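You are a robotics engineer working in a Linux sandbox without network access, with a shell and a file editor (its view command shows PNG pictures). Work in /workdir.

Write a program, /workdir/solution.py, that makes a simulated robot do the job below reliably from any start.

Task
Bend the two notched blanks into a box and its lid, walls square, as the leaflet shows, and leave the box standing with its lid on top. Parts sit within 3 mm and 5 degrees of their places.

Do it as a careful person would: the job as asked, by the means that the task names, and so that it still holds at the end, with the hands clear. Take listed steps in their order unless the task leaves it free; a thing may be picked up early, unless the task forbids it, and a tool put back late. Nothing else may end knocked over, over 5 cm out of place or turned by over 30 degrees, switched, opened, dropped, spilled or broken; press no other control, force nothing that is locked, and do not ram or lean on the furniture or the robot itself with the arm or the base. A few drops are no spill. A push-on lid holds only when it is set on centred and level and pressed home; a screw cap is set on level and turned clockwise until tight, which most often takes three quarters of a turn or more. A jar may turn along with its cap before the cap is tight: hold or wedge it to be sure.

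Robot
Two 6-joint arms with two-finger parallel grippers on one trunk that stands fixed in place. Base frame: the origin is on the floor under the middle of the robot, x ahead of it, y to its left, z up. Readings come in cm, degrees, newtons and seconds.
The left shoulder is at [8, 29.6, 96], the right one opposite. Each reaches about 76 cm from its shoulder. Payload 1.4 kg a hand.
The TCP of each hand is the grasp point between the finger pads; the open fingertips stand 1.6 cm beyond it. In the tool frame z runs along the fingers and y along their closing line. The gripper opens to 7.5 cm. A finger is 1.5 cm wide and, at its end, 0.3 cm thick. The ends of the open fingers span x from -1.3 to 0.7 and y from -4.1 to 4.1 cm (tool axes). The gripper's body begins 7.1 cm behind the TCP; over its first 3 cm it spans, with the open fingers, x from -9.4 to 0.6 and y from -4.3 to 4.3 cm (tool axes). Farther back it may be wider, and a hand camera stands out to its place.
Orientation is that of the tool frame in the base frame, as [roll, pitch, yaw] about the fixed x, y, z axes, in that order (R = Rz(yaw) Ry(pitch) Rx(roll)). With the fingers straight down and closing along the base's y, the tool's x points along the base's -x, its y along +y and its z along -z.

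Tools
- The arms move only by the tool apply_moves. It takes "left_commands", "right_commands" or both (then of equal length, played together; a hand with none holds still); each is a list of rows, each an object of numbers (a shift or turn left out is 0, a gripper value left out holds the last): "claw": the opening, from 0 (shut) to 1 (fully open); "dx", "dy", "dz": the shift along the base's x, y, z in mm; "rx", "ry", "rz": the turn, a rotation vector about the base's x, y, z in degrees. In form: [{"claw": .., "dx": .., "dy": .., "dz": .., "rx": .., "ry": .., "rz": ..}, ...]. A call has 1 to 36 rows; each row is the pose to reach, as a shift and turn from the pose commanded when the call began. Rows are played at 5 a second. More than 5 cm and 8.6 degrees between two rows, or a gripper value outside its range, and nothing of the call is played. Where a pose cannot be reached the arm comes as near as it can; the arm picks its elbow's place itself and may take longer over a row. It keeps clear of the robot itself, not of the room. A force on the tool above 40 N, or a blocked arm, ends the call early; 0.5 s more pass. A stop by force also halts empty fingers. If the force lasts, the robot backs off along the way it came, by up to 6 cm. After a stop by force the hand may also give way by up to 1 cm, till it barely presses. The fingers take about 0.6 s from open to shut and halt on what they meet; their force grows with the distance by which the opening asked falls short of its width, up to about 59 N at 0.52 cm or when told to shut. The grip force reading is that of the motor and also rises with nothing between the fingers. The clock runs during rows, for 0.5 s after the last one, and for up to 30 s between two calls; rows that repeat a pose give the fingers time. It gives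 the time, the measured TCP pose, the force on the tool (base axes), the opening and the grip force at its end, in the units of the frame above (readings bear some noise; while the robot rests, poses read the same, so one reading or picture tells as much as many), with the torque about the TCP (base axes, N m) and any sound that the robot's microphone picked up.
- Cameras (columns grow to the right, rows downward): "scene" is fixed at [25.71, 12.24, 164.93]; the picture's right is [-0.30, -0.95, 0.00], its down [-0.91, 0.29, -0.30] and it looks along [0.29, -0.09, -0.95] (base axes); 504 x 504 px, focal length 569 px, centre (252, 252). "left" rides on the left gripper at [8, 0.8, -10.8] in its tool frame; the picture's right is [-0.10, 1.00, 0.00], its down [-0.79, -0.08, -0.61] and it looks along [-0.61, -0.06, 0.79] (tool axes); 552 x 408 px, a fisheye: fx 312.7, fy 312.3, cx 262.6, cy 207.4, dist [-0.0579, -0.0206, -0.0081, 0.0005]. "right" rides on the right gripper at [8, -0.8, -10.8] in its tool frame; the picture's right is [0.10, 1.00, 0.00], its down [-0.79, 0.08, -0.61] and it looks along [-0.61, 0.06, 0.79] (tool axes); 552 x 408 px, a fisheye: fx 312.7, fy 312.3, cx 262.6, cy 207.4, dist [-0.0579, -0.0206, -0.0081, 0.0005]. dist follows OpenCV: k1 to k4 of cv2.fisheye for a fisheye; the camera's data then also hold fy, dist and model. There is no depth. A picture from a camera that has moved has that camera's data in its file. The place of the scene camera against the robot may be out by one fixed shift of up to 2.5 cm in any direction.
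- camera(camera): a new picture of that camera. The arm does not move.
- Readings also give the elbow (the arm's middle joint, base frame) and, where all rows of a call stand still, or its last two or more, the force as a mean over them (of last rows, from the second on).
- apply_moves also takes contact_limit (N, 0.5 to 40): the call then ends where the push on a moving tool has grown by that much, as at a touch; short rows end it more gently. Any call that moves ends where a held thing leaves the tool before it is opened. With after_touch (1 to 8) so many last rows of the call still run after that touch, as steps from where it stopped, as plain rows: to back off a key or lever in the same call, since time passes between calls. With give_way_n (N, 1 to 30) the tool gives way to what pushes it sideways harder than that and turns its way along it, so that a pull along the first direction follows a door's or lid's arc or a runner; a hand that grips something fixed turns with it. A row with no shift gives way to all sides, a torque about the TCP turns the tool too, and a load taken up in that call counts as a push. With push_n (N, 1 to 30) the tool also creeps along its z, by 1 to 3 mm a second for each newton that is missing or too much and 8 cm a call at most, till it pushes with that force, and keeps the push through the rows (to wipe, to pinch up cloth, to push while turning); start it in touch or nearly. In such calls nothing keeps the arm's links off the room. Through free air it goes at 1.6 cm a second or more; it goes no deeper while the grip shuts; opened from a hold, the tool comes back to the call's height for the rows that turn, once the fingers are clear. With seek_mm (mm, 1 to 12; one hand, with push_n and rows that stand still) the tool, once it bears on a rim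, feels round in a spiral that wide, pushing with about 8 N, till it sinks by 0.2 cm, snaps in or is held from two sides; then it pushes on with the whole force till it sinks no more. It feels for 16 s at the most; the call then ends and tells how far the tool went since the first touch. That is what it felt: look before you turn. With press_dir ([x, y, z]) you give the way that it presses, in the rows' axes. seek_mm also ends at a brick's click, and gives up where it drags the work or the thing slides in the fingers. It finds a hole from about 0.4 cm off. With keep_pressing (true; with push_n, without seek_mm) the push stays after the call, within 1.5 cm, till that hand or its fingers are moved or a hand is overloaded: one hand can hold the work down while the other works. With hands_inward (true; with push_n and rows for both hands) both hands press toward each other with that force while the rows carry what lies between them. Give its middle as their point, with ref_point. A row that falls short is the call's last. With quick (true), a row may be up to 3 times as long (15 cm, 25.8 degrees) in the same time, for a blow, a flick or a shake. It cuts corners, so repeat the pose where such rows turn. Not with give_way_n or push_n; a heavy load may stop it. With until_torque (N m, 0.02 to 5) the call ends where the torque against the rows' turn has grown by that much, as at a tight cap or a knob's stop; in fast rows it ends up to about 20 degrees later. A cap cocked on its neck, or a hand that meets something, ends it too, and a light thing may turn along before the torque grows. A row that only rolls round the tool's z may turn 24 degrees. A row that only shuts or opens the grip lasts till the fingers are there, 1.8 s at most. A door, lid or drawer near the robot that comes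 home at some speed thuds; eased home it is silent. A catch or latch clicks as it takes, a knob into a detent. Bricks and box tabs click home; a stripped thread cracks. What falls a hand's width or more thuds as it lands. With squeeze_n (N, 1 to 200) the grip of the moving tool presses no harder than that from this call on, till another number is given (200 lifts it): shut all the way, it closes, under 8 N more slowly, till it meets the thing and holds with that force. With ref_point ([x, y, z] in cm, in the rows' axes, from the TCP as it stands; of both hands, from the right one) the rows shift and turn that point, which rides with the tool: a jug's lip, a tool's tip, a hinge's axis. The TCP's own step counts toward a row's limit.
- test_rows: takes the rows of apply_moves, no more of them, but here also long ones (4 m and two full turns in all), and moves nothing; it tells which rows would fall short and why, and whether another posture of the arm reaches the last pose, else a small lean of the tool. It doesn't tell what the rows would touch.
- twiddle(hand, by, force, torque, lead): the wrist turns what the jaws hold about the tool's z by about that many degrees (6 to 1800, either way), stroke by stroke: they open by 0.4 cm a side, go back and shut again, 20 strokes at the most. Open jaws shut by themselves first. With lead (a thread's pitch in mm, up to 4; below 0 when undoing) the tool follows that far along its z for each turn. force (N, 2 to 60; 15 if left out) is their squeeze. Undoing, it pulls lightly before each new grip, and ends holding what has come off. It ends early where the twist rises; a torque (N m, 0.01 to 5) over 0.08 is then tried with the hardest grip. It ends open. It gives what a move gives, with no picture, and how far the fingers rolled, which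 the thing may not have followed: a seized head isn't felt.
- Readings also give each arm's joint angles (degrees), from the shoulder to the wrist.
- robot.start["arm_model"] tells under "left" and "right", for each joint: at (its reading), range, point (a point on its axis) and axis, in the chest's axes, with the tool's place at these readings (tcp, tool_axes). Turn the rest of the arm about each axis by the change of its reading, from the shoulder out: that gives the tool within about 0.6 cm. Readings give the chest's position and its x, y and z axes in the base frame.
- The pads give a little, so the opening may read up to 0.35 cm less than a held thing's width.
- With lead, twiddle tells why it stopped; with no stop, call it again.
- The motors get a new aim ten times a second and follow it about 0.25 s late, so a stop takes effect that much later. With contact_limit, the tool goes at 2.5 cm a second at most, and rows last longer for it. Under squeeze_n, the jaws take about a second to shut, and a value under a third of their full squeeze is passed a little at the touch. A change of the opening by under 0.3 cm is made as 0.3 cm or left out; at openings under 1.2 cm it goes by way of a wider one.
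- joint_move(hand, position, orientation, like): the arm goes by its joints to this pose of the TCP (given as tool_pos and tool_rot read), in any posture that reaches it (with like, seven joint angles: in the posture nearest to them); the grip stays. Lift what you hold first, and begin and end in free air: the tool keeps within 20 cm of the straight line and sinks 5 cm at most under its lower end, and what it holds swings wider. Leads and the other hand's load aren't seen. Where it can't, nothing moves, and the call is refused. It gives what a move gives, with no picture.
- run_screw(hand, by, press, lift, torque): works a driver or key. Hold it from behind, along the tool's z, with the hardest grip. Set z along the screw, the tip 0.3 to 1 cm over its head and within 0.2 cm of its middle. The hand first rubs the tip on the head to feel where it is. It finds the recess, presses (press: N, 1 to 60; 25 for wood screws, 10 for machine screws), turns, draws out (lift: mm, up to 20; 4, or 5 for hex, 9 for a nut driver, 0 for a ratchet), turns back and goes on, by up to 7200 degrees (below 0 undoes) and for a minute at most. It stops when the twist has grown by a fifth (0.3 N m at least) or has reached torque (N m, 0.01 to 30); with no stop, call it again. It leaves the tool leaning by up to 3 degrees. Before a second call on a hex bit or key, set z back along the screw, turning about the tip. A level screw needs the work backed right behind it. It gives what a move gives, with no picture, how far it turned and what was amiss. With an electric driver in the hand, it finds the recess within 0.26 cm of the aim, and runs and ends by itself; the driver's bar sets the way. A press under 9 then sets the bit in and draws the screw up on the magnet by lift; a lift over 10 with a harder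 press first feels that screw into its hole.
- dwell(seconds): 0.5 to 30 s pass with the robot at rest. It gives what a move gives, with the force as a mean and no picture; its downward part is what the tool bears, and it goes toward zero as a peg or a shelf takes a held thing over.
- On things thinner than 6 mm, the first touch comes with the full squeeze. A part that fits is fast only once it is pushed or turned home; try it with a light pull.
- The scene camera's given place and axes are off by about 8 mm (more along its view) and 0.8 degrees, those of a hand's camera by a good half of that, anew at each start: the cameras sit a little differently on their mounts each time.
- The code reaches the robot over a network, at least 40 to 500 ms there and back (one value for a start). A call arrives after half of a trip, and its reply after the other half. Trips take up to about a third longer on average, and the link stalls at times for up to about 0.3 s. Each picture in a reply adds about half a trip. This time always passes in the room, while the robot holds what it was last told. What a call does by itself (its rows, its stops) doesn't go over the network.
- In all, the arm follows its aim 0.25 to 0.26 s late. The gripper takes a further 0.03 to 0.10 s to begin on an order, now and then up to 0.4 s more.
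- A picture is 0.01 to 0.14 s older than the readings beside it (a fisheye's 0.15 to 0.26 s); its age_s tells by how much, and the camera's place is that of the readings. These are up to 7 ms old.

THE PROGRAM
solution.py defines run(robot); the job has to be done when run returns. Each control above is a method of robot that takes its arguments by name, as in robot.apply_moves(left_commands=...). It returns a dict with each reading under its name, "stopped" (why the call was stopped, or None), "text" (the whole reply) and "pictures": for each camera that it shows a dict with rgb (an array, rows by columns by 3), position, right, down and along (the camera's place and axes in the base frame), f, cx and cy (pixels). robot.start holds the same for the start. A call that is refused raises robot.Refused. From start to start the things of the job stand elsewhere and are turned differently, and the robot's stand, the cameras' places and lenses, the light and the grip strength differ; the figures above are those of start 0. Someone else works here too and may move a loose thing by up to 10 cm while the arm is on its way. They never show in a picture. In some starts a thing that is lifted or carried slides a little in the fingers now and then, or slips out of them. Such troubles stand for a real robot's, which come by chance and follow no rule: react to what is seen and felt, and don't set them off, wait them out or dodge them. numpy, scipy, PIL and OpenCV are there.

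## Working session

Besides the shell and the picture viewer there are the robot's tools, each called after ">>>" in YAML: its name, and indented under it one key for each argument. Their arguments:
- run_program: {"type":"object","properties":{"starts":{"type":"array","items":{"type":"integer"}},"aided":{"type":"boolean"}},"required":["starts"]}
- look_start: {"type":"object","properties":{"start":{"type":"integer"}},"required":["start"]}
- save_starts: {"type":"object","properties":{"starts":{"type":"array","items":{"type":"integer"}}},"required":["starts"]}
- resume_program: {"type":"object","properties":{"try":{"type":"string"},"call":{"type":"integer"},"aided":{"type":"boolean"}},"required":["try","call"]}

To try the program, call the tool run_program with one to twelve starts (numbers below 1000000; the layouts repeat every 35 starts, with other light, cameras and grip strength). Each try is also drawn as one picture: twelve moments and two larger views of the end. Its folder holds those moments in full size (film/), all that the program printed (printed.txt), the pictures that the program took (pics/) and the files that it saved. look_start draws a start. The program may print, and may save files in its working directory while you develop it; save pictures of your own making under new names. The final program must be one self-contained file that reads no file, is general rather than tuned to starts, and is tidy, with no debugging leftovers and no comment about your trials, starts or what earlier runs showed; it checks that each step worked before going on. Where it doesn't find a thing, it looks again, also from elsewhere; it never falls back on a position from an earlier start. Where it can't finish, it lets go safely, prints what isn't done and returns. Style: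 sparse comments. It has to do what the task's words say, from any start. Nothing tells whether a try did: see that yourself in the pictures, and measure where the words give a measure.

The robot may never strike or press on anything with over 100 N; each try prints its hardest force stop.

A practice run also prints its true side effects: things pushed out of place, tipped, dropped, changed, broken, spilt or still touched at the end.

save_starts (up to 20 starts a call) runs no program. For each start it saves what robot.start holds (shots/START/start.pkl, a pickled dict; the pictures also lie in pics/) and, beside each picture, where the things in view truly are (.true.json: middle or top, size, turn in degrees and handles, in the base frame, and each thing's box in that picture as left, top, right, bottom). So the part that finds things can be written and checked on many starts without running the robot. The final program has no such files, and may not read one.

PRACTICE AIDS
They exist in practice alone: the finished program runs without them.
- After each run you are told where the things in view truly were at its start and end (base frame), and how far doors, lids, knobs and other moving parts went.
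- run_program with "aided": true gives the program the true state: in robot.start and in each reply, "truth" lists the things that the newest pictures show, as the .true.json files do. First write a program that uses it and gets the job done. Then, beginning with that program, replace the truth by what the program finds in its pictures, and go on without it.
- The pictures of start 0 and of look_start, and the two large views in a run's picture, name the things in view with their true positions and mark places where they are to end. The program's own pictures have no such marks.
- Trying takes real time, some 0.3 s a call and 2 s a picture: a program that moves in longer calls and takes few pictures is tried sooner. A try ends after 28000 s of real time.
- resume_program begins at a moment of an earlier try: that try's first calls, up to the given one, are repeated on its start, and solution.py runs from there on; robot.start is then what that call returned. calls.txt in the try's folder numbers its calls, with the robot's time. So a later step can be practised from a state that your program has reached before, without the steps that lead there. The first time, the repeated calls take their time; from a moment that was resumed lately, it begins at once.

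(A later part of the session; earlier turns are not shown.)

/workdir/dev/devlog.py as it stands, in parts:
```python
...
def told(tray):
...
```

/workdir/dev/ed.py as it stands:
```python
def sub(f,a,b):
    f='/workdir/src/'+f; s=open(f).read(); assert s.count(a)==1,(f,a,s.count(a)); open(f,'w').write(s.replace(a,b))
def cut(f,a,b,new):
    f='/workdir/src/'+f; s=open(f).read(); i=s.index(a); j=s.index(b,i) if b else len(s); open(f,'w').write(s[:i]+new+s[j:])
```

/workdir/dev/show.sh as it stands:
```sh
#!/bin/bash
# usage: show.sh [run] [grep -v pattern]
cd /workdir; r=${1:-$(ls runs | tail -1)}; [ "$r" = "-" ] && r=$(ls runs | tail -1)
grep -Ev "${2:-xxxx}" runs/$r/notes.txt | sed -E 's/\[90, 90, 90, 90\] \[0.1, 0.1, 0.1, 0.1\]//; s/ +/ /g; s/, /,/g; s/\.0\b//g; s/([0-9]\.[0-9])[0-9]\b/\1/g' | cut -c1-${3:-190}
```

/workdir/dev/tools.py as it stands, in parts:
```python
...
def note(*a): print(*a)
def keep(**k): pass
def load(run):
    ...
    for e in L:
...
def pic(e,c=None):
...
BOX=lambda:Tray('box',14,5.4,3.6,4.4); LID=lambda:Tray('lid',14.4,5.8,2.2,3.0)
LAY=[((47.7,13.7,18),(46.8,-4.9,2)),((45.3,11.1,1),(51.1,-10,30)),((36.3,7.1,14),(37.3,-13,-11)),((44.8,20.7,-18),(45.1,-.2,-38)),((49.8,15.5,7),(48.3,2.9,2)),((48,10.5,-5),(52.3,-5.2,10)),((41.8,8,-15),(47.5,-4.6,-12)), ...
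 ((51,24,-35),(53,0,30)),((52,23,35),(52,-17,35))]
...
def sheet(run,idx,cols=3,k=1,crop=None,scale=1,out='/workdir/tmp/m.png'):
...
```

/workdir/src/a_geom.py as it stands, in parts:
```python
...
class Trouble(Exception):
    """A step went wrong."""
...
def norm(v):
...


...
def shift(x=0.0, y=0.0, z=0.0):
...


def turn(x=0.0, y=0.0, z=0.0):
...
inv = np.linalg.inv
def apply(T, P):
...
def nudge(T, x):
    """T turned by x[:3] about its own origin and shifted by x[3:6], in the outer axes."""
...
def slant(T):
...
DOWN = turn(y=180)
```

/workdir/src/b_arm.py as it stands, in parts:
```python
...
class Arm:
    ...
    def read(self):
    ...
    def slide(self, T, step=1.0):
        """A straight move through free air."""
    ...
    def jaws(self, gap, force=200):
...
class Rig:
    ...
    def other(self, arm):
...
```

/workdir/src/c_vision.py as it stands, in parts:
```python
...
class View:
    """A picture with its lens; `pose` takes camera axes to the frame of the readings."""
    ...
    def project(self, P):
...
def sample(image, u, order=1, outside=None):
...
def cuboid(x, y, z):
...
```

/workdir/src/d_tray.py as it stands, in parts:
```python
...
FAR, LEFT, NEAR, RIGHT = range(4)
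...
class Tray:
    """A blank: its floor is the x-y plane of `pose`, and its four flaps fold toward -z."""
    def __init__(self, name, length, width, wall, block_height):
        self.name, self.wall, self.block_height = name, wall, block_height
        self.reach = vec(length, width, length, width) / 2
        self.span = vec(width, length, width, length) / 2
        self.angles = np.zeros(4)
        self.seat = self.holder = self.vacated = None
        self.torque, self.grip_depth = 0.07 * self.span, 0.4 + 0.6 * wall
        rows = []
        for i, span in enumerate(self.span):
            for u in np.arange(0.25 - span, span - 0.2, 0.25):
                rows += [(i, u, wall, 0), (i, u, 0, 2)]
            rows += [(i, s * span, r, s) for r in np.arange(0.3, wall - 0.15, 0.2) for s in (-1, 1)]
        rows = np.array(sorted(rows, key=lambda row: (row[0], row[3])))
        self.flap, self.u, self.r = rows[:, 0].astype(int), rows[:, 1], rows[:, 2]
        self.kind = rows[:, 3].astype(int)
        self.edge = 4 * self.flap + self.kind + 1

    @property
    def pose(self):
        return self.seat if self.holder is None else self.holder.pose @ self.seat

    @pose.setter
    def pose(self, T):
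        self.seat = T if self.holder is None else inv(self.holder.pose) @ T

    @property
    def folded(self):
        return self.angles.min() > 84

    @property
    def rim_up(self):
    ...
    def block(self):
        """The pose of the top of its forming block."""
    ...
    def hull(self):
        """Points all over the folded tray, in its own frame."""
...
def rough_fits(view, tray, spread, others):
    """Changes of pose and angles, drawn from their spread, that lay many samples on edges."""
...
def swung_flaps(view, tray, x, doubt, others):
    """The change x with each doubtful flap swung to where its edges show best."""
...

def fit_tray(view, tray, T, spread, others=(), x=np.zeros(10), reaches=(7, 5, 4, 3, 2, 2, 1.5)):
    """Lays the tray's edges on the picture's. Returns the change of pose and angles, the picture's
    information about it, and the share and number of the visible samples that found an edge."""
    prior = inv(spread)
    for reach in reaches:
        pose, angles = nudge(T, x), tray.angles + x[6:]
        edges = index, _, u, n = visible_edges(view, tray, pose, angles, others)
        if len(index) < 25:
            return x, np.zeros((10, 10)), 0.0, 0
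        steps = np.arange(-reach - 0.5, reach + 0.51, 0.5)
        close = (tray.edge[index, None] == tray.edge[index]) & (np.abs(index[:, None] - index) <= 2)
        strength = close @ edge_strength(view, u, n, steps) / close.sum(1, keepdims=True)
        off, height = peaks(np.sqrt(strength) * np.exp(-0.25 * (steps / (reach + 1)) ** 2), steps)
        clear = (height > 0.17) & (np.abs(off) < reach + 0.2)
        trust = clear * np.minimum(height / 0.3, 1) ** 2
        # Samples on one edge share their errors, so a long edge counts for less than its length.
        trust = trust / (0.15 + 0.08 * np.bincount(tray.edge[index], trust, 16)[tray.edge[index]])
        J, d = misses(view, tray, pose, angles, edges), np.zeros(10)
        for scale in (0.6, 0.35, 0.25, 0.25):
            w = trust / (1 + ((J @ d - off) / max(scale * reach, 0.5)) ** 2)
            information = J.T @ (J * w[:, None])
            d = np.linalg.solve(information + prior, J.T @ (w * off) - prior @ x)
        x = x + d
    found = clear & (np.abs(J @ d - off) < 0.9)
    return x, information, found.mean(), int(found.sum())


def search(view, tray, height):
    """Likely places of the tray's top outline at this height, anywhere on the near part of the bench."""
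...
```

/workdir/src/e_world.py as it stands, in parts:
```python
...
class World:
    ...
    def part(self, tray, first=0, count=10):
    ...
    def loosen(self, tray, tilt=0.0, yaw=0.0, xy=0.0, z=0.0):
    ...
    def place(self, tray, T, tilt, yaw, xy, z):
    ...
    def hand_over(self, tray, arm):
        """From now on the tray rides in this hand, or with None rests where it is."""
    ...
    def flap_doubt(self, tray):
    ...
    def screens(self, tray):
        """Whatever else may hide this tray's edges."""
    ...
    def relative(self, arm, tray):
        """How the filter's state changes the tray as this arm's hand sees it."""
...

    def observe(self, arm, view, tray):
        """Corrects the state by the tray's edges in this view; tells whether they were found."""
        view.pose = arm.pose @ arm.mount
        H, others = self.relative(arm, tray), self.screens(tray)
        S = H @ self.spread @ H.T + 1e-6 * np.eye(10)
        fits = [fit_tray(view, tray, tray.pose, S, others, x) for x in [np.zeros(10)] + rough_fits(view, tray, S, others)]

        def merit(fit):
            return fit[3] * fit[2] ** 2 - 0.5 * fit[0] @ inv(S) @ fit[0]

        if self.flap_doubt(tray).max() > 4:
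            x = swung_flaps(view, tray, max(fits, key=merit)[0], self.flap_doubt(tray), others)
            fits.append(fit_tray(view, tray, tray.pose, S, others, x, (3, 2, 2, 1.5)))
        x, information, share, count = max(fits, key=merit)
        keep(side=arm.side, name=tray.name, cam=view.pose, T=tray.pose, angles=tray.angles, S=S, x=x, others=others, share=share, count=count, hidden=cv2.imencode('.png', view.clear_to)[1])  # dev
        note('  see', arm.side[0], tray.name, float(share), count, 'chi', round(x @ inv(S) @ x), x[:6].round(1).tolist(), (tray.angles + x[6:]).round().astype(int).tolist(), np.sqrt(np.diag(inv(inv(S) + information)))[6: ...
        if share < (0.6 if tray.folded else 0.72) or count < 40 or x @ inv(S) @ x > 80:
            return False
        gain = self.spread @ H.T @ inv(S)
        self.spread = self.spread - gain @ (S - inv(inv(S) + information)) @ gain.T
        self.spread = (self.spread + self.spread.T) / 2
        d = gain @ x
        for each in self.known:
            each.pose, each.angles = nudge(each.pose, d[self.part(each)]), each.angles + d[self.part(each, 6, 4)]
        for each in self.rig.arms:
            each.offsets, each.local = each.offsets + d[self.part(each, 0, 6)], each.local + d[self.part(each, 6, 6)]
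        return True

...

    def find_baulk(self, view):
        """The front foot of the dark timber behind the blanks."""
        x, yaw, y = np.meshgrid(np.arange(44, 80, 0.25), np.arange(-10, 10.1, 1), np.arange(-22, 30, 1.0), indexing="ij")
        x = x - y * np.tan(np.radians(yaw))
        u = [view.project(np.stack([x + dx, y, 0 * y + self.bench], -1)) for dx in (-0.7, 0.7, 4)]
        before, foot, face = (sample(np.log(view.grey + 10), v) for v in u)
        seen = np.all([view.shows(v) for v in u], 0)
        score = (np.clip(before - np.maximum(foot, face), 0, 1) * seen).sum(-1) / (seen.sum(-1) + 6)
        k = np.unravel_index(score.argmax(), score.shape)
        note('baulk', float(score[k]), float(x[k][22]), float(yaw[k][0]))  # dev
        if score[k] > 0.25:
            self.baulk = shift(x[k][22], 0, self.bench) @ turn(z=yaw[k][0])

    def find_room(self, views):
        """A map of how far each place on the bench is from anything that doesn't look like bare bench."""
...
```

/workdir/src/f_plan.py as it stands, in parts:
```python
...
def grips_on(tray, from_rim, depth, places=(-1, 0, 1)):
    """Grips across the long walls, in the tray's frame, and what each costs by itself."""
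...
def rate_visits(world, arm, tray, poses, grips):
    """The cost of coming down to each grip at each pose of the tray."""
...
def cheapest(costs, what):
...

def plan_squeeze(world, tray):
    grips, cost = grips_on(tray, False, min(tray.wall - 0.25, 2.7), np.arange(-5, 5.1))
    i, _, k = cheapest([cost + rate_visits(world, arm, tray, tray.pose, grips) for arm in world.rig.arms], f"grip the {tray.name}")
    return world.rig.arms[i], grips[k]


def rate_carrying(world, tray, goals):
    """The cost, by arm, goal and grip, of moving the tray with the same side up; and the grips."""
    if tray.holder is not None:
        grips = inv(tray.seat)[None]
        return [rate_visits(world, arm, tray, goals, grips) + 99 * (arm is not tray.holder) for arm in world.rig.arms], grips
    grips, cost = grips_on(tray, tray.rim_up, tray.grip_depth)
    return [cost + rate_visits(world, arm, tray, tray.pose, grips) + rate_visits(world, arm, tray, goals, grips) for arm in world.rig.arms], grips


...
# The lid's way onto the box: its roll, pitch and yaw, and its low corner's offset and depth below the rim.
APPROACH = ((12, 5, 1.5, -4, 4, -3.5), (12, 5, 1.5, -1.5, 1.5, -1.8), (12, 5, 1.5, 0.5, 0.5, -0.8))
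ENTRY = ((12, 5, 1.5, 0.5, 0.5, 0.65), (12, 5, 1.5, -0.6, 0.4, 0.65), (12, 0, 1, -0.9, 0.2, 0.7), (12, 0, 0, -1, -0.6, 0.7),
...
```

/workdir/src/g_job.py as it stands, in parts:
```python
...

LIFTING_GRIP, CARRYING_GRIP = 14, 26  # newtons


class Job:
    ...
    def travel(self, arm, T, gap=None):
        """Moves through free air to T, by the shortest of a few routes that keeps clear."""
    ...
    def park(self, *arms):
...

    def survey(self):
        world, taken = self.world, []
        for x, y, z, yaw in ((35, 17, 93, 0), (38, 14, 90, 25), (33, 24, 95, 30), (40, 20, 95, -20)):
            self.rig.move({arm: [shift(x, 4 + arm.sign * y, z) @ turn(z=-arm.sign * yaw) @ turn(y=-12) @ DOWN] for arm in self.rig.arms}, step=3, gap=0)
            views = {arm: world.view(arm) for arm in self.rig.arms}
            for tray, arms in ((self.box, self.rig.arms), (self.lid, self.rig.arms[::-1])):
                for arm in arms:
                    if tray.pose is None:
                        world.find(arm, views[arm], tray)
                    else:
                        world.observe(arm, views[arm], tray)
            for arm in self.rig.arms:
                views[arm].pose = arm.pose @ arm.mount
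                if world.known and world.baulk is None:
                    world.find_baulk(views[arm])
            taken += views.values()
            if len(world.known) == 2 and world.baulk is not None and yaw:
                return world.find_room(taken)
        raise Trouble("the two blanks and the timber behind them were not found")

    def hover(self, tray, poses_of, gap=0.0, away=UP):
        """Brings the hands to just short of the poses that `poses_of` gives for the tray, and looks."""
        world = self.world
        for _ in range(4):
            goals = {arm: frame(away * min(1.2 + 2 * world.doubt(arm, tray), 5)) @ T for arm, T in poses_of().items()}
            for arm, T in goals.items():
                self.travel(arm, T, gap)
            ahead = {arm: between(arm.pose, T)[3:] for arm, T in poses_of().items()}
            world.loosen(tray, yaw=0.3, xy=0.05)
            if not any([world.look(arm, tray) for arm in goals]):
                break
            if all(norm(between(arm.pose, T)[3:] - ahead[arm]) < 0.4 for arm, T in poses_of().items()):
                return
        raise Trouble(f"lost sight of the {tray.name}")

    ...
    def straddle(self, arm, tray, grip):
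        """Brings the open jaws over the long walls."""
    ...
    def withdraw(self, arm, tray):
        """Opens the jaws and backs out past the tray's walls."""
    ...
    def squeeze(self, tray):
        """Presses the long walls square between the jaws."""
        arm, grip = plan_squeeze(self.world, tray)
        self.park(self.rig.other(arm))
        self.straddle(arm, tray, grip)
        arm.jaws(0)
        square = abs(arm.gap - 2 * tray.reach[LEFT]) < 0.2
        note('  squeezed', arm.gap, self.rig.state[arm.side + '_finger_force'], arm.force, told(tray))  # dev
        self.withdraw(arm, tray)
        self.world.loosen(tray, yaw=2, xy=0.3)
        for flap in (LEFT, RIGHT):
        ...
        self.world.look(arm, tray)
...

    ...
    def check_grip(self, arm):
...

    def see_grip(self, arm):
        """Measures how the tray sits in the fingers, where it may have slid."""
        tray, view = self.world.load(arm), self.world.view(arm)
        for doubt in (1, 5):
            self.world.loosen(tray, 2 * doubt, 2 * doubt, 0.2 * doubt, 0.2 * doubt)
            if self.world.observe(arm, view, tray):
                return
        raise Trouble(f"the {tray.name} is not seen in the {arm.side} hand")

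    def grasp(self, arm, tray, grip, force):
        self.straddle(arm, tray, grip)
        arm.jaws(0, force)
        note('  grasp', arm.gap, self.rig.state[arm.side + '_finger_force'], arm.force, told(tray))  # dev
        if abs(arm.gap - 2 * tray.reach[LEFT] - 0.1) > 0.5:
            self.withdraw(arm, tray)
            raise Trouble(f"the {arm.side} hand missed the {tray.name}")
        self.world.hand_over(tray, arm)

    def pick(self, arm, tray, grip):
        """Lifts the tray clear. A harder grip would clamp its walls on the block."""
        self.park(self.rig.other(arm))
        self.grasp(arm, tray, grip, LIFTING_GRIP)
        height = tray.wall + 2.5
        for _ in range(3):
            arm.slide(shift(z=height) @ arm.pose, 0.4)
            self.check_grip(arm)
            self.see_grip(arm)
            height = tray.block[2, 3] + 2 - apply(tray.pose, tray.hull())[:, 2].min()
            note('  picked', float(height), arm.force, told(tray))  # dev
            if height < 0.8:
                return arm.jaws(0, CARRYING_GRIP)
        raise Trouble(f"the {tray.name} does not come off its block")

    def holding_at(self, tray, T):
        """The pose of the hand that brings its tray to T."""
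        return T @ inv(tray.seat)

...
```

```bash
cd /workdir; dev/show.sh - 'mount' | tail -n +18 | sed -E 's/\[[0-9.]+,[0-9.]+,[0-9.]+,[0-9.]+\]$//'
```

```text
[29] see l box 0.8 97 chi 1 [0.3,-0.3,-1.3,-0.1,-0.2,0] [90,90,90,90] 
[29] picked -0.2 [ 0.1 -0.0 -1.8] [- 89.5 90.9 90.2] [47.9 14.6 86.2] -32 179 [47.8 14.6 78.2]
[32] see l box 0.8 108 chi 2 [1.3,1.3,0.8,-0.1,0.1,-0.2] [90,90,90,90] 
[34] see r box 0.7 68 chi 2 [0.1,0.5,-0,0.1,0.3,-0.2] [90,90,90,90] 
[36] see r box 0.8 88 chi 2 [-0.1,0.2,-0.1,-0,0.1,0] [90,90,90,90] 
[41] grasp 5.4 14.0 [-0.0 -0.2 0.2] [90.4 91.1 90.9 90.9] [39.4 1.7 88.3] -48 83 [47.8 14.6 78.2]
[45] see r box 0.8 65 chi 4 [-2.1,1.2,-2.7,0.1,0.5,0.4] [90,90,90,90] 
[48] see r box 1.0 77 chi 2 [-2.5,-1.3,-0,-0,-0,-0] [90,90,90,90] 
[57] lowered 0.5 [-1.7 -1.7 5.9 ] [ 0.2 0.4 -0.3 -0.1 0.0 -0.5]
[60] see r box 0.7 89 chi 2 [0,0,-0.3,0.1,0.2,-0.7] [90,91,90,91] 
[60] set down [39.9 6.1 75.7] 119.6 [90.4 92.1 90.9 91.5] [39.2 6.4 76] 120 0 [47.8 14.6 78.2]
[60] cheapest carry the lid to the box 2.0
[62] see r lid 0.6 134 chi 3 [0.2,-0.6,-0,0.2,-0,0.1] [90,89,89,90] 
[68] grasp 5.9 14.4 [-2.0 -0.5 0.5] [- 88.9 89.5 89] [46.4 -8.7 79.2] 34 179 [46.4 -8.6 77.5]
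[70] see r lid 0.9 156 chi 0 [-0.2,-0.3,0.1,0,0,-0.1] [90,89,89,90] 
[70] picked -0.0 [-0.0 0.1 -1.5] [- 89 89.5 89.1] [46.3 -8.7 83.5] 34 179 [46.4 -8.6 77.5]
[73] see r lid 0.8 137 chi 0 [-0,-0.3,-0,0,0,0] [90,89,89,90] 
[74] see r box 1.0 57 chi 3 [0.3,-0.4,-0.5,0.2,0.2,0.2] [90,91,90,90] 
[74] over True 0.2 3] [33.1 7.2 86] 122 167 [46.4 -8.6 77.5] 5] [39.2 6.4 76] 120 0 [47.8 14.6 78.2]
[76] see r lid 0.8 148 chi 0 [0.3,-0.5,-0.5,-0,-0,-0] [90,89,89,90] 
[77] see r box 0.0 0 chi 0 [0,0,0,0,0,0] [90,91,90,90] 
[77] over False 0.2 4] [36.5 6.3 84.4] 122 167 [46.4 -8.6 77.5] 5] [39.2 6.4 76] 120 0 [47.8 14.6 78.2]
[79] see r lid 0.8 153 chi 0 [-0.1,0.2,0.1,0,0,-0] [90,89,89,90] 
[80] see r box 1.0 74 chi 2 [-0.1,-0.4,-0.1,0,-0,0.2] [90,91,90,91] 
[80] over True 0.0 5] [38.5 5.3 83.4] 122 168 [46.4 -8.6 77.5] 5] [39.2 6.4 76] 120 0 [47.8 14.6 78.2]
[83] entry [ 0.0 -0.0 0.0 0.0 -0. -0.0] [-2. -2. 0.] 6] [38.5 5.4 82.1] 123 167 [46.4 -8.6 77.5] 5] [39.2 6.4 76] 120 0 [47.8 14.6 78.2]
[86] entry [-0. 0.0 0.2 -0.0 0.0 0.0] [-1. -1. 0.] 7] [38 6.4 82.1] 123 167 [46.4 -8.6 77.5] 5] [38.9 6.9 76] 121 0 [47.8 14.6 78.2]
[88] entry [ 0.3 -0.1 0.2 -0.0 0.0 0.0] [-2. -3. -0.] 7] [38 6.9 81.5] 122 168 [46.4 -8.6 77.5] 5] [38.8 7.2 76] 122 0 [47.8 14.6 78.2]
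[90] entry [ 0.1 0.0 0.4 -0.0 0.0 0.0] [-1. -1. 0.] 8] [38.6 7.6 81.4] 121 169 [46.4 -8.6 77.5] 5] [38.9 7.6 76] 121 0 [47.8 14.6 78.2]
[93] entry [-0.3 0.0 -0.0 -0.0 0. -0.0] [-2. -1. -0.] 9] [39.6 8 80.6] 121 179 [46.4 -8.6 77.5] 5] [39.4 7.9 76] 120 0 [47.8 14.6 78.2]
[96] lowered 0.5 [0.1 0.8 6.5] [ 0.0 -0.3 -0.0 0.0 0.0 0.3]
[96] home 0.3 [- 89.6 89.5 89.9] [39.6 8 79.7] 121 180 [46.4 -8.6 77.5] [- 92.1 90.9 91.5] [39.5 7.9 76] 121 0 [47.8 14.6 78.2]
[98] left [- 89.6 89.5 89.9] [39.6 8 79.7] 121 180 [46.4 -8.6 77.5] [- 92.1 90.9 91.5] [39.5 7.9 76] 121 0 [47.8 14.6 78.2]
```

```bash
cd /workdir; python3 - <<'E'
exec(open('/workdir/dev/tools.py').read())
L=load('026*')
idx=[i for i,e in enumerate(L) if e['name']=='camera' and i>72]
print(idx)
sheet(L,[62,74,77,80,84,87,89,91,94],3,k=1)
E
```

```text
[73, 74, 76, 77, 79, 80, 84, 87, 89, 91, 94]
```

View /workdir/tmp/m.png

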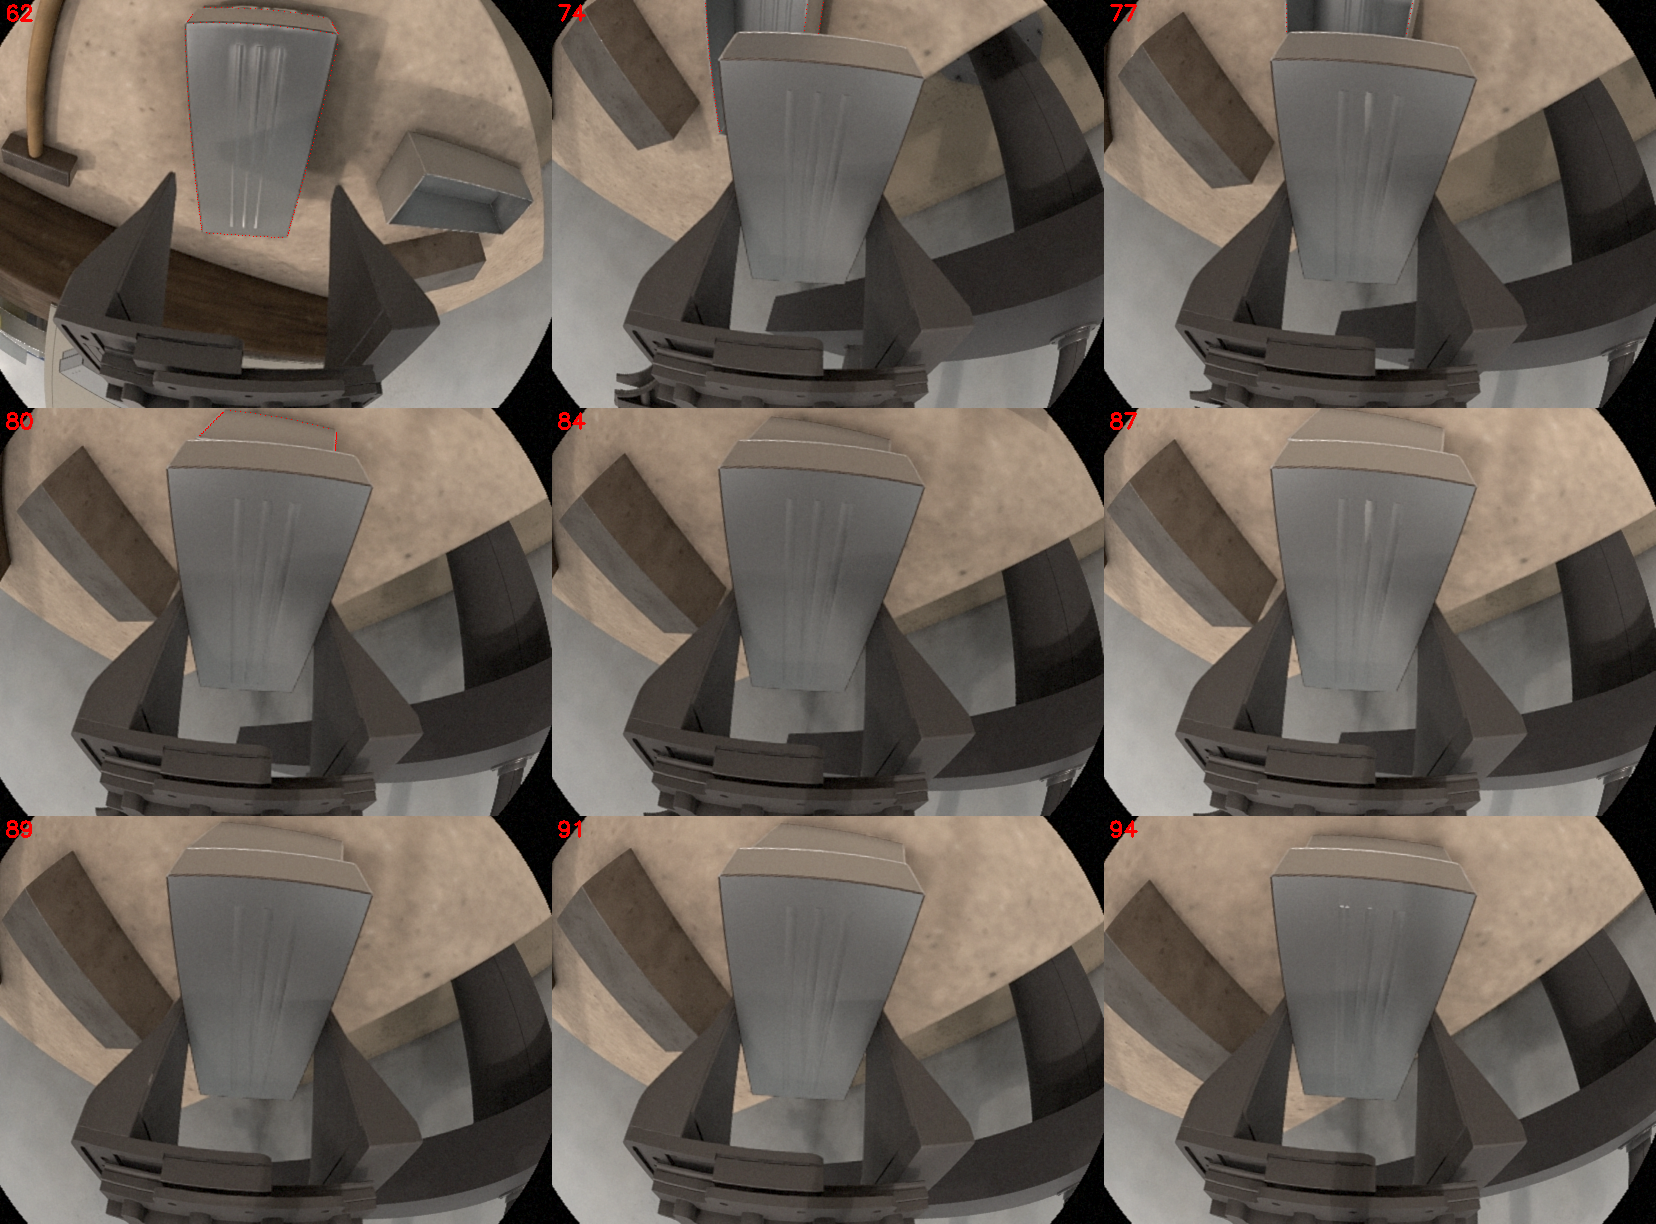

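```bash
cd /workdir; python3 - <<'E'
exec(open('/workdir/dev/tools.py').read())
L=load('026*')
def st(i,x,y):
    v=View(pic(L[i])); return round(float(v.warmth[y-3:y+4,x-3:x+4].mean()),2), int(v.grey[y-3:y+4,x-3:x+4].mean())
print('bench',st(84,100,30),st(84,450,80),'block top',st(84,50,135),'block side',st(84,90,100),'lid',st(84,260,180),'lid wall',st(84,260,45))
print('bench',st(62,130,100),'lid top',st(62,260,150),'box inside',st(62,450,205),'box outer',st(62,450,165),'block',st(62,440,262))
E
ls runs | head -40; ls shots
```

```text
bench (0.37, 110) (0.35, 119) block top (0.18, 57) block side (0.43, 37) lid (0.06, 65) lid wall (0.28, 86)
bench (0.35, 152) lid top (0.05, 75) box inside (0.03, 48) box outer (0.25, 70) block (0.36, 47)
002_start1
003_start0
005_start14
005_start18
006_start14
007_start0
007_start1
007_start2
007_start3
007_start5
007_start9
008_start14
009_start14
010_start14
011_start1
011_start2
011_start3
011_start36
011_start8
011_start9
012_start14
013_start14
014_start1
015_start14
016_start14
017_start14
018_start14
019_start14
020_start14
021_start14
022_start14
023_start14
024_start14
025_start14
026_start14
0
1
10
11
12
13
14
15
16
17
18
19
2
3
35
36
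37
38
39
4
40
41
42
43
44
45
46
47
48
49
5
50
51
52
53
54
6
7
8
9
```

```bash
cd /workdir; python3 - <<'E'
exec(open('/workdir/dev/tools.py').read())
out=[]
for k in sorted(map(int,os.listdir('shots'))):
    S=pickle.load(open(f'shots/{k}/start.pkl','rb')); v=View(S['pictures']['scene']); row=[]
    for p,h in zip(LAY[k%35],(80.4,79)):
        T=shift(p[0],p[1],h)@turn(z=p[2])
        top=apply(T,cuboid((-4,4),(-1,1),(0,0))); ring=apply(shift(p[0],p[1],76)@turn(z=p[2]),[(13*np.cos(a),10*np.sin(a),0) for a in np.arange(0,6.3,.1)])
        a,b=sample(v.warmth,v.project(top)),sample(v.warmth,v.project(ring))
        row.append('%.2f/%.2f'%(np.median(a),np.median(b)))
    out.append(f'{k}: '+' '.join(row))
print(' | '.join(out))
E
```

```text
0: -0.04/0.20 -0.04/0.22 | 1: -0.01/0.25 -0.01/0.26 | 2: -0.05/0.22 -0.03/0.23 | 3: -0.02/0.25 -0.01/0.26 | 4: 0.08/0.16 0.07/0.35 | 5: 0.01/0.29 0.04/0.30 | 6: -0.06/0.18 -0.03/0.20 | 7: -0.00/0.25 -0.00/0.27 | 8: -0.16/0.11 -0.07/0.12 | 9: 0.05/0.32 0.05/0.34 | 10: -0.00/0.27 0.02/0.27 | 11: 0.03/0.29 0.03/0.30 | 12: -0.01/0.10 -0.04/0.19 | 13: 0.10/0.38 0.09/0.38 | 14: 0.03/0.32 0.01/0.33 | 15: -0.01/0.09 -0.00/0.10 | 16: -0.02/0.13 -0.01/0.14 | 17: -0.04/0.24 -0.02/0.23 | 18: -0.10/0.15 -0.10/0.16 | 19: -0.08/0.20 -0.03/0.20 | 35: 0.00/0.28 -0.00/0.29 | 36: -0.02/0.24 -0.00/0.25 | 37: 0.05/0.31 0.04/0.33 | 38: -0.06/0.21 -0.03/0.23 | 39: -0.07/0.18 -0.06/0.21 | 40: -0.05/0.14 -0.06/0.19 | 41: 0.05/0.32 0.06/0.35 | 42: -0.08/0.19 -0.04/0.20 | 43: -0.10/0.18 -0.06/0.19 | 44: -0.03/0.24 -0.00/0.25 | 45: -0.00/0.24 -0.00/0.25 | 46: -0.08/0.16 -0.06/0.17 | 47: -0.06/0.17 -0.02/0.18 | 48: -0.11/0.12 -0.09/0.14 | 49: -0.00/0.26 -0.01/0.27 | 50: 0.06/0.33 0.02/0.34 | 51: -0.02/0.24 -0.02/0.25 | 52: 0.02/0.30 0.05/0.29 | 53: -0.07/0.19 -0.07/0.21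 | 54: -0.02/0.24 0.00/0.24
```

```bash
cd /workdir; python3 - <<'E'
exec(open('/workdir/dev/ed.py').read())
# ---- tray
sub('d_tray.py','''        self.seat = self.holder = self.vacated = None
''','''        self.seat = self.holder = self.vacated = None
        self.side_known = True
''')
sub('d_tray.py','''    @property
    def held_by_rim(self):''','''    @property
    def on_side(self):
        return slant(self.pose) > 60

    @property
    def held_by_rim(self):''')
# ---- world
cut('e_world.py','    def observe(self','    def find_baulk','''    def match(self, arm, view, tray):
        """The best fit of the tray's edges to this view, within the doubt about its pose."""
        view.pose = arm.pose @ arm.mount
        H, others = self.relative(arm, tray), self.screens(tray)
        S = H @ self.spread @ H.T + 1e-6 * np.eye(10)
        fits = [fit_tray(view, tray, S, others, x) for x in [np.zeros(10)] + rough_fits(view, tray, S, others)]
        if self.flap_doubt(tray).max() > 4:
            x = swung_flaps(view, tray, max(fits).change, self.flap_doubt(tray), others)
            fits.append(fit_tray(view, tray, S, others, x, (3, 2, 2, 1.5)))
        return max(fits), H, S

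    def observe(self, arm, view, tray, least=0.0):
        """Corrects the state by the tray's edges in this view; tells whether they were found."""
        fit, H, S = self.match(arm, view, tray)
        keep(side=arm.side, name=tray.name, cam=view.pose, T=tray.pose, angles=tray.angles, S=S, x=fit.change, others=self.screens(tray), share=fit.share, count=fit.count, hidden=cv2.imencode('.png', view.clear_to)[1])  # dev
        note('  see', arm.side[0], tray.name, int(100 * fit.share), fit.count, 'chi', round(fit.change @ inv(S) @ fit.change), fit.change[:6].round(1).tolist(), (tray.angles + fit.change[6:]).round().astype(int).tolist())  # dev
        if fit.share < max(least, 0.6 if tray.folded else 0.72) or fit.count < 40 or fit.change @ inv(S) @ fit.change > 80:
            return False
        gain = self.spread @ H.T @ inv(S)
        self.spread = self.spread - gain @ (S - inv(inv(S) + fit.information)) @ gain.T
        self.spread = (self.spread + self.spread.T) / 2
        d = gain @ fit.change
        for each in self.known:
            each.pose, each.angles = nudge(each.pose, d[self.part(each)]), each.angles + d[self.part(each, 6, 4)]
        for each in self.rig.arms:
            each.offsets, each.local = each.offsets + d[self.part(each, 0, 6)], each.local + d[self.part(each, 6, 6)]
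        return True

    def look(self, arm, tray):
        return self.observe(arm, self.view(arm), tray)

    def choose(self, arm, view, tray, poses, doubts, least):
        """Puts the tray at the one of these poses that fits the view best, if that fits well."""
        before, merits = (tray.seat, self.spread.copy()), []
        for T in poses:
            self.place(tray, T, *doubts)
            fit = self.match(arm, view, tray)[0]
            merits.append(fit.merit * (fit.share >= least))
        if poses:
            self.place(tray, poses[np.argmax(merits)], *doubts)
            if self.observe(arm, view, tray, least):
                return True
        tray.seat, self.spread = before
        return False

    def is_bare_block(self, view, T):
        """Whether this outline is that of an emptied block, which is warmer in colour than tin."""
        if all(tray.vacated is None or norm((tray.vacated - T)[:2, 3]) > 3 for tray in self.trays):
            return False
        top, around = (np.median(sample(view.warmth, view.project(apply(T, cuboid((-x, x), (-y, y), (z, z))))))
                       for x, y, z in ((5, 1.5, 0), (16, 12, self.bench - T[2, 3])))
        return around - top < 0.22

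    def find(self, arm, view, tray):
        """Searches the whole view for the tray; tells whether it is there."""
        view.pose, bench = arm.pose @ arm.mount, self.bench
        if tray.vacated is None:
            poses = search(view, tray, bench + tray.block_height)
        else:
            poses = search(view, tray, bench + tray.wall) + search(view, tray, bench + tray.block_height + 1)
            edgewise = Tray(tray.name, 2 * tray.reach[FAR], tray.wall, 2 * tray.reach[LEFT], 0)
            edgewise.angles = tray.angles
            poses += [T @ shift(0, -tray.wall / 2, -tray.reach[LEFT]) @ turn(x=90) for T in search(view, edgewise, bench + edgewise.wall)]
            poses = [T for T in poses if not self.is_bare_block(view, T)]
        if tray.seat is not None:
            poses = [T for T in poses if norm((T - tray.pose)[:2, 3]) < (16 if tray.vacated is None else 45)]
        if tray is self.box and self.lid.seat is not None and self.lid.holder is None:
            poses = [T for T in poses if norm((T - self.lid.pose)[:2, 3]) > 3]
        found = self.choose(arm, view, tray, poses, (0.2 if tray.vacated is None else 8, 4, 2, 2), 0.78)
        tray.side_known &= not found or tray.vacated is None
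        return found

''')
sub('e_world.py','np.arange(44, 80, 0.25)','np.arange(40, 80, 0.25)')
cut('d_tray.py','def fit_tray(','    prior = inv(spread)','''class Fit(namedtuple("Fit", "merit change information share count")):
    """A change of pose and angles, the picture's information about it, and the share and number
    of the visible samples that found an edge."""

    def __gt__(self, other):
        return self.merit > other.merit


def fit_tray(view, tray, spread, others, x, reaches=(7, 5, 4, 3, 2, 2, 1.5)):
    """Lays the tray's edges on the picture's, beginning with the change x."""
''')
sub('d_tray.py','pose, angles = nudge(T, x), tray.angles + x[6:]','pose, angles = nudge(tray.pose, x), tray.angles + x[6:]')
sub('d_tray.py','return x, np.zeros((10, 10)), 0.0, 0','return Fit(0.0, x, np.zeros((10, 10)), 0.0, 0)')
sub('d_tray.py','return x, information, found.mean(), int(found.sum())','return Fit(found.sum() * found.mean() ** 2 - 0.5 * x @ prior @ x, x, information, found.mean(), int(found.sum()))')
# ---- plan
sub('f_plan.py','APPROACH = ((12, 5, 1.5, -4, 4, -3.5), (12, 5, 1.5, -1.5, 1.5, -1.8), (12, 5, 1.5, 0.5, 0.5, -0.8))','APPROACH = ((12, 5, 1.5, 1, 6.5, -3), (12, 5, 1.5, 1.5, 3.5, -1.6), (12, 5, 1.5, 0.5, 0.5, -0.8))')
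cut('f_plan.py','def plan_squeeze','def rate_carrying','''def plan_visit(world, tray, grips, cost):
    """The empty hand and the one of these grips that are easiest."""
    costs = [cost + rate_visits(world, arm, tray, tray.pose, grips)[0] + 99 * (world.load(arm) is not None) for arm in world.rig.arms]
    i, k = cheapest(costs, f"reach the {tray.name}")
    return world.rig.arms[i], grips[k]


''')
# ---- job
cut('g_job.py','    def survey(self):','    def hover(','''    def survey(self):
        """Looks over the bench with the empty hands until each part that lies there has been seen twice."""
        world, taken = self.world, []
        arms = [arm for arm in self.rig.arms if world.load(arm) is None]
        seen = {tray: 0 for tray in world.trays if tray.holder is None}
        for k, (x, y, z, yaw) in enumerate(OUTLOOKS):
            for arm in arms:
                inward = 0 if len(arms) == 2 else 12
                self.travel(arm, shift(x, 4 + arm.sign * (y - inward), z) @ turn(z=-arm.sign * yaw) @ turn(y=-12) @ DOWN, 0)
            views = {arm: world.view(arm) for arm in arms}
            for tray in seen:
                if tray.seat is not None and not k:
                    world.loosen(tray, yaw=2, xy=0.5)
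                for arm in arms[::1 if tray is self.box else -1]:
                    if tray.seat is not None and world.observe(arm, views[arm], tray, 0.7):
                        seen[tray] += 1
                    elif seen[tray] < 2 and (k or tray.seat is None) and world.find(arm, views[arm], tray):
                        seen[tray] = 1
            for arm in arms:
                views[arm].pose = arm.pose @ arm.mount
                if world.known and world.baulk is None:
                    world.find_baulk(views[arm])
            taken += views.values()
            if k and min(seen.values(), default=2) >= 2 and world.baulk is not None:
                return world.find_room(taken)
        raise Trouble("not found: " + (" and ".join(tray.name for tray in seen if seen[tray] < 2) or "the timber behind the blanks"))

''')
sub('g_job.py','''        arm, grip = plan_squeeze(self.world, tray)
''','''        arm, grip = plan_visit(self.world, tray, *grips_on(tray, False, min(tray.wall - 0.25, 2.7), np.arange(-5, 5.1)))
''')
sub('g_job.py','LIFTING_GRIP, CARRYING_GRIP = 14, 26  # newtons\n','''OUTLOOKS = ((35, 17, 93, 0), (38, 14, 90, 25), (33, 24, 95, 30), (40, 20, 95, -20), (29, 15, 92, -10), (36, 28, 91, -35))
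GENTLE, FIRM = 14, 24  # newtons of grip; more than gentle bends the walls in at the rim
''')
cut('g_job.py','    def see_grip(self','    def holding_at','''    def see_grip(self, arm):
        """Measures how the tray sits in the fingers, where it may have slid or swung; tells whether it was seen."""
        world = self.world
        tray, view = world.load(arm), world.view(arm)
        world.loosen(tray, 2, 2, 0.25, 0.25)
        if world.observe(arm, view, tray, 0.75):
            return True
        swung = list(arm.pose @ turn(y=np.arange(-60, 61, 12)) @ tray.seat)
        return world.choose(arm, view, tray, swung, (5, 5, 0.8, 0.8), 0.75) or world.observe(arm, view, tray)

    def grasp(self, arm, tray, grip):
        self.straddle(arm, tray, grip)
        arm.jaws(0, GENTLE)
        note('  grasp', round(arm.gap * 100), self.rig.state[arm.side + '_finger_force'], arm.force, told(tray))  # dev
        if not -0.18 < arm.gap - 2 * tray.reach[LEFT] < 0.7:
            self.withdraw(arm, tray)
            raise Trouble(f"the {arm.side} hand missed the {tray.name}")
        self.world.hand_over(tray, arm)

    def pick(self, arm, tray, grip):
        """Lifts the tray clear of what it lies on. Tilted or clamped, it would jam on its block."""
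        self.park(self.rig.other(arm))
        self.grasp(arm, tray, grip)
        height, floor = tray.wall + 2.5, apply(tray.pose, tray.hull())[:, 2].max()
        for _ in range(3):
            arm.slide(shift(z=height) @ arm.pose, 0.4)
            self.check_grip(arm)
            self.see_grip(arm)
            height = floor + 2 - apply(tray.pose, tray.hull())[:, 2].min()
            note('  picked', float(height), arm.force, told(tray))  # dev
            if height < 0.8:
                return arm.jaws(0, GENTLE if tray.held_by_rim is False else FIRM)
        self.release(arm, tray)
        raise Trouble(f"the {tray.name} does not come free")

''')
E
python3 - <<'E'
exec(open('/workdir/dev/tools.py').read())
t=BOX()
for fr in (False,True):
    g,_=grips_on(t,fr,2.5); t.seat=inv(g[20]); print(fr,t.held_by_rim,t.seat[2,2])
E
```

```text
False False -0.9612616959398305
True True 0.9612616959410544
```

```bash
cd /workdir; python3 - <<'E'
exec(open('/workdir/dev/tools.py').read())
for r in sorted(os.listdir('runs')):
    if not r.startswith(('007','011','014','005')) or not os.path.exists(f'runs/{r}/log.pkl'): continue
    try: L=load(r)
    except Exception as e: print(r,e); continue
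    F=np.array([e['state'].get(h+'_mean force',e['state'][h+'_force']) for e in L if e['name']=='apply_moves' for h in('left','right')],float)
    print(r,len(F),np.percentile(np.abs(F),50,axis=0),np.percentile(np.abs(F),90,axis=0))
E
```

```text
Traceback (most recent call last):
  File "<stdin>", line 6, in <module>
KeyError: 'name'
```

```bash
cd /workdir; python3 - <<'E'
exec(open('/workdir/dev/tools.py').read())
for r in sorted(os.listdir('runs')):
    if not r.startswith(('007','011','014','005')) or not os.path.exists(f'runs/{r}/log.pkl'): continue
    L=load(r)
    F=np.array([e['r'].get(h+'_mean force',e['r'][h+'_force']) for e in L if 'left_force' in e['r'] for h in('left','right')],float)
    print(r,len(F),np.percentile(np.abs(F),50,axis=0),np.percentile(np.abs(F),90,axis=0))
E
```

```text
007_start0 20 [1.67 0.35 0.5 ] [2.36 1.63 0.7 ]
007_start1 20 [1.28 0.45 0.38] [2.41 1.31 0.81]
007_start2 20 [0.74 0.15 0.3 ] [1.7  1.08 0.8 ]
007_start3 20 [1.1  0.21 0.29] [2.51 1.63 0.8 ]
007_start5 20 [1.51 0.35 0.41] [2.39 1.31 0.84]
007_start9 20 [1.82 0.46 0.46] [2.63 1.34 0.71]
011_start1 60 [1.  0.5 0.5] [3.   2.53 1.1 ]
011_start2 60 [1.05 0.6  0.35] [1.91 2.32 1.1 ]
011_start3 60 [1.05 0.5  0.4 ] [2.82 2.33 1.1 ]
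011_start36 60 [0.81 0.58 0.5 ] [2.86 2.13 1.11]
011_start8 60 [0.85 0.6  0.4 ] [2.7  2.3  0.92]
011_start9 60 [0.75 0.5  0.45] [3.1  2.51 1.  ]
014_start1 14 [2.12 0.2  0.3 ] [2.65 1.01 0.62]
```

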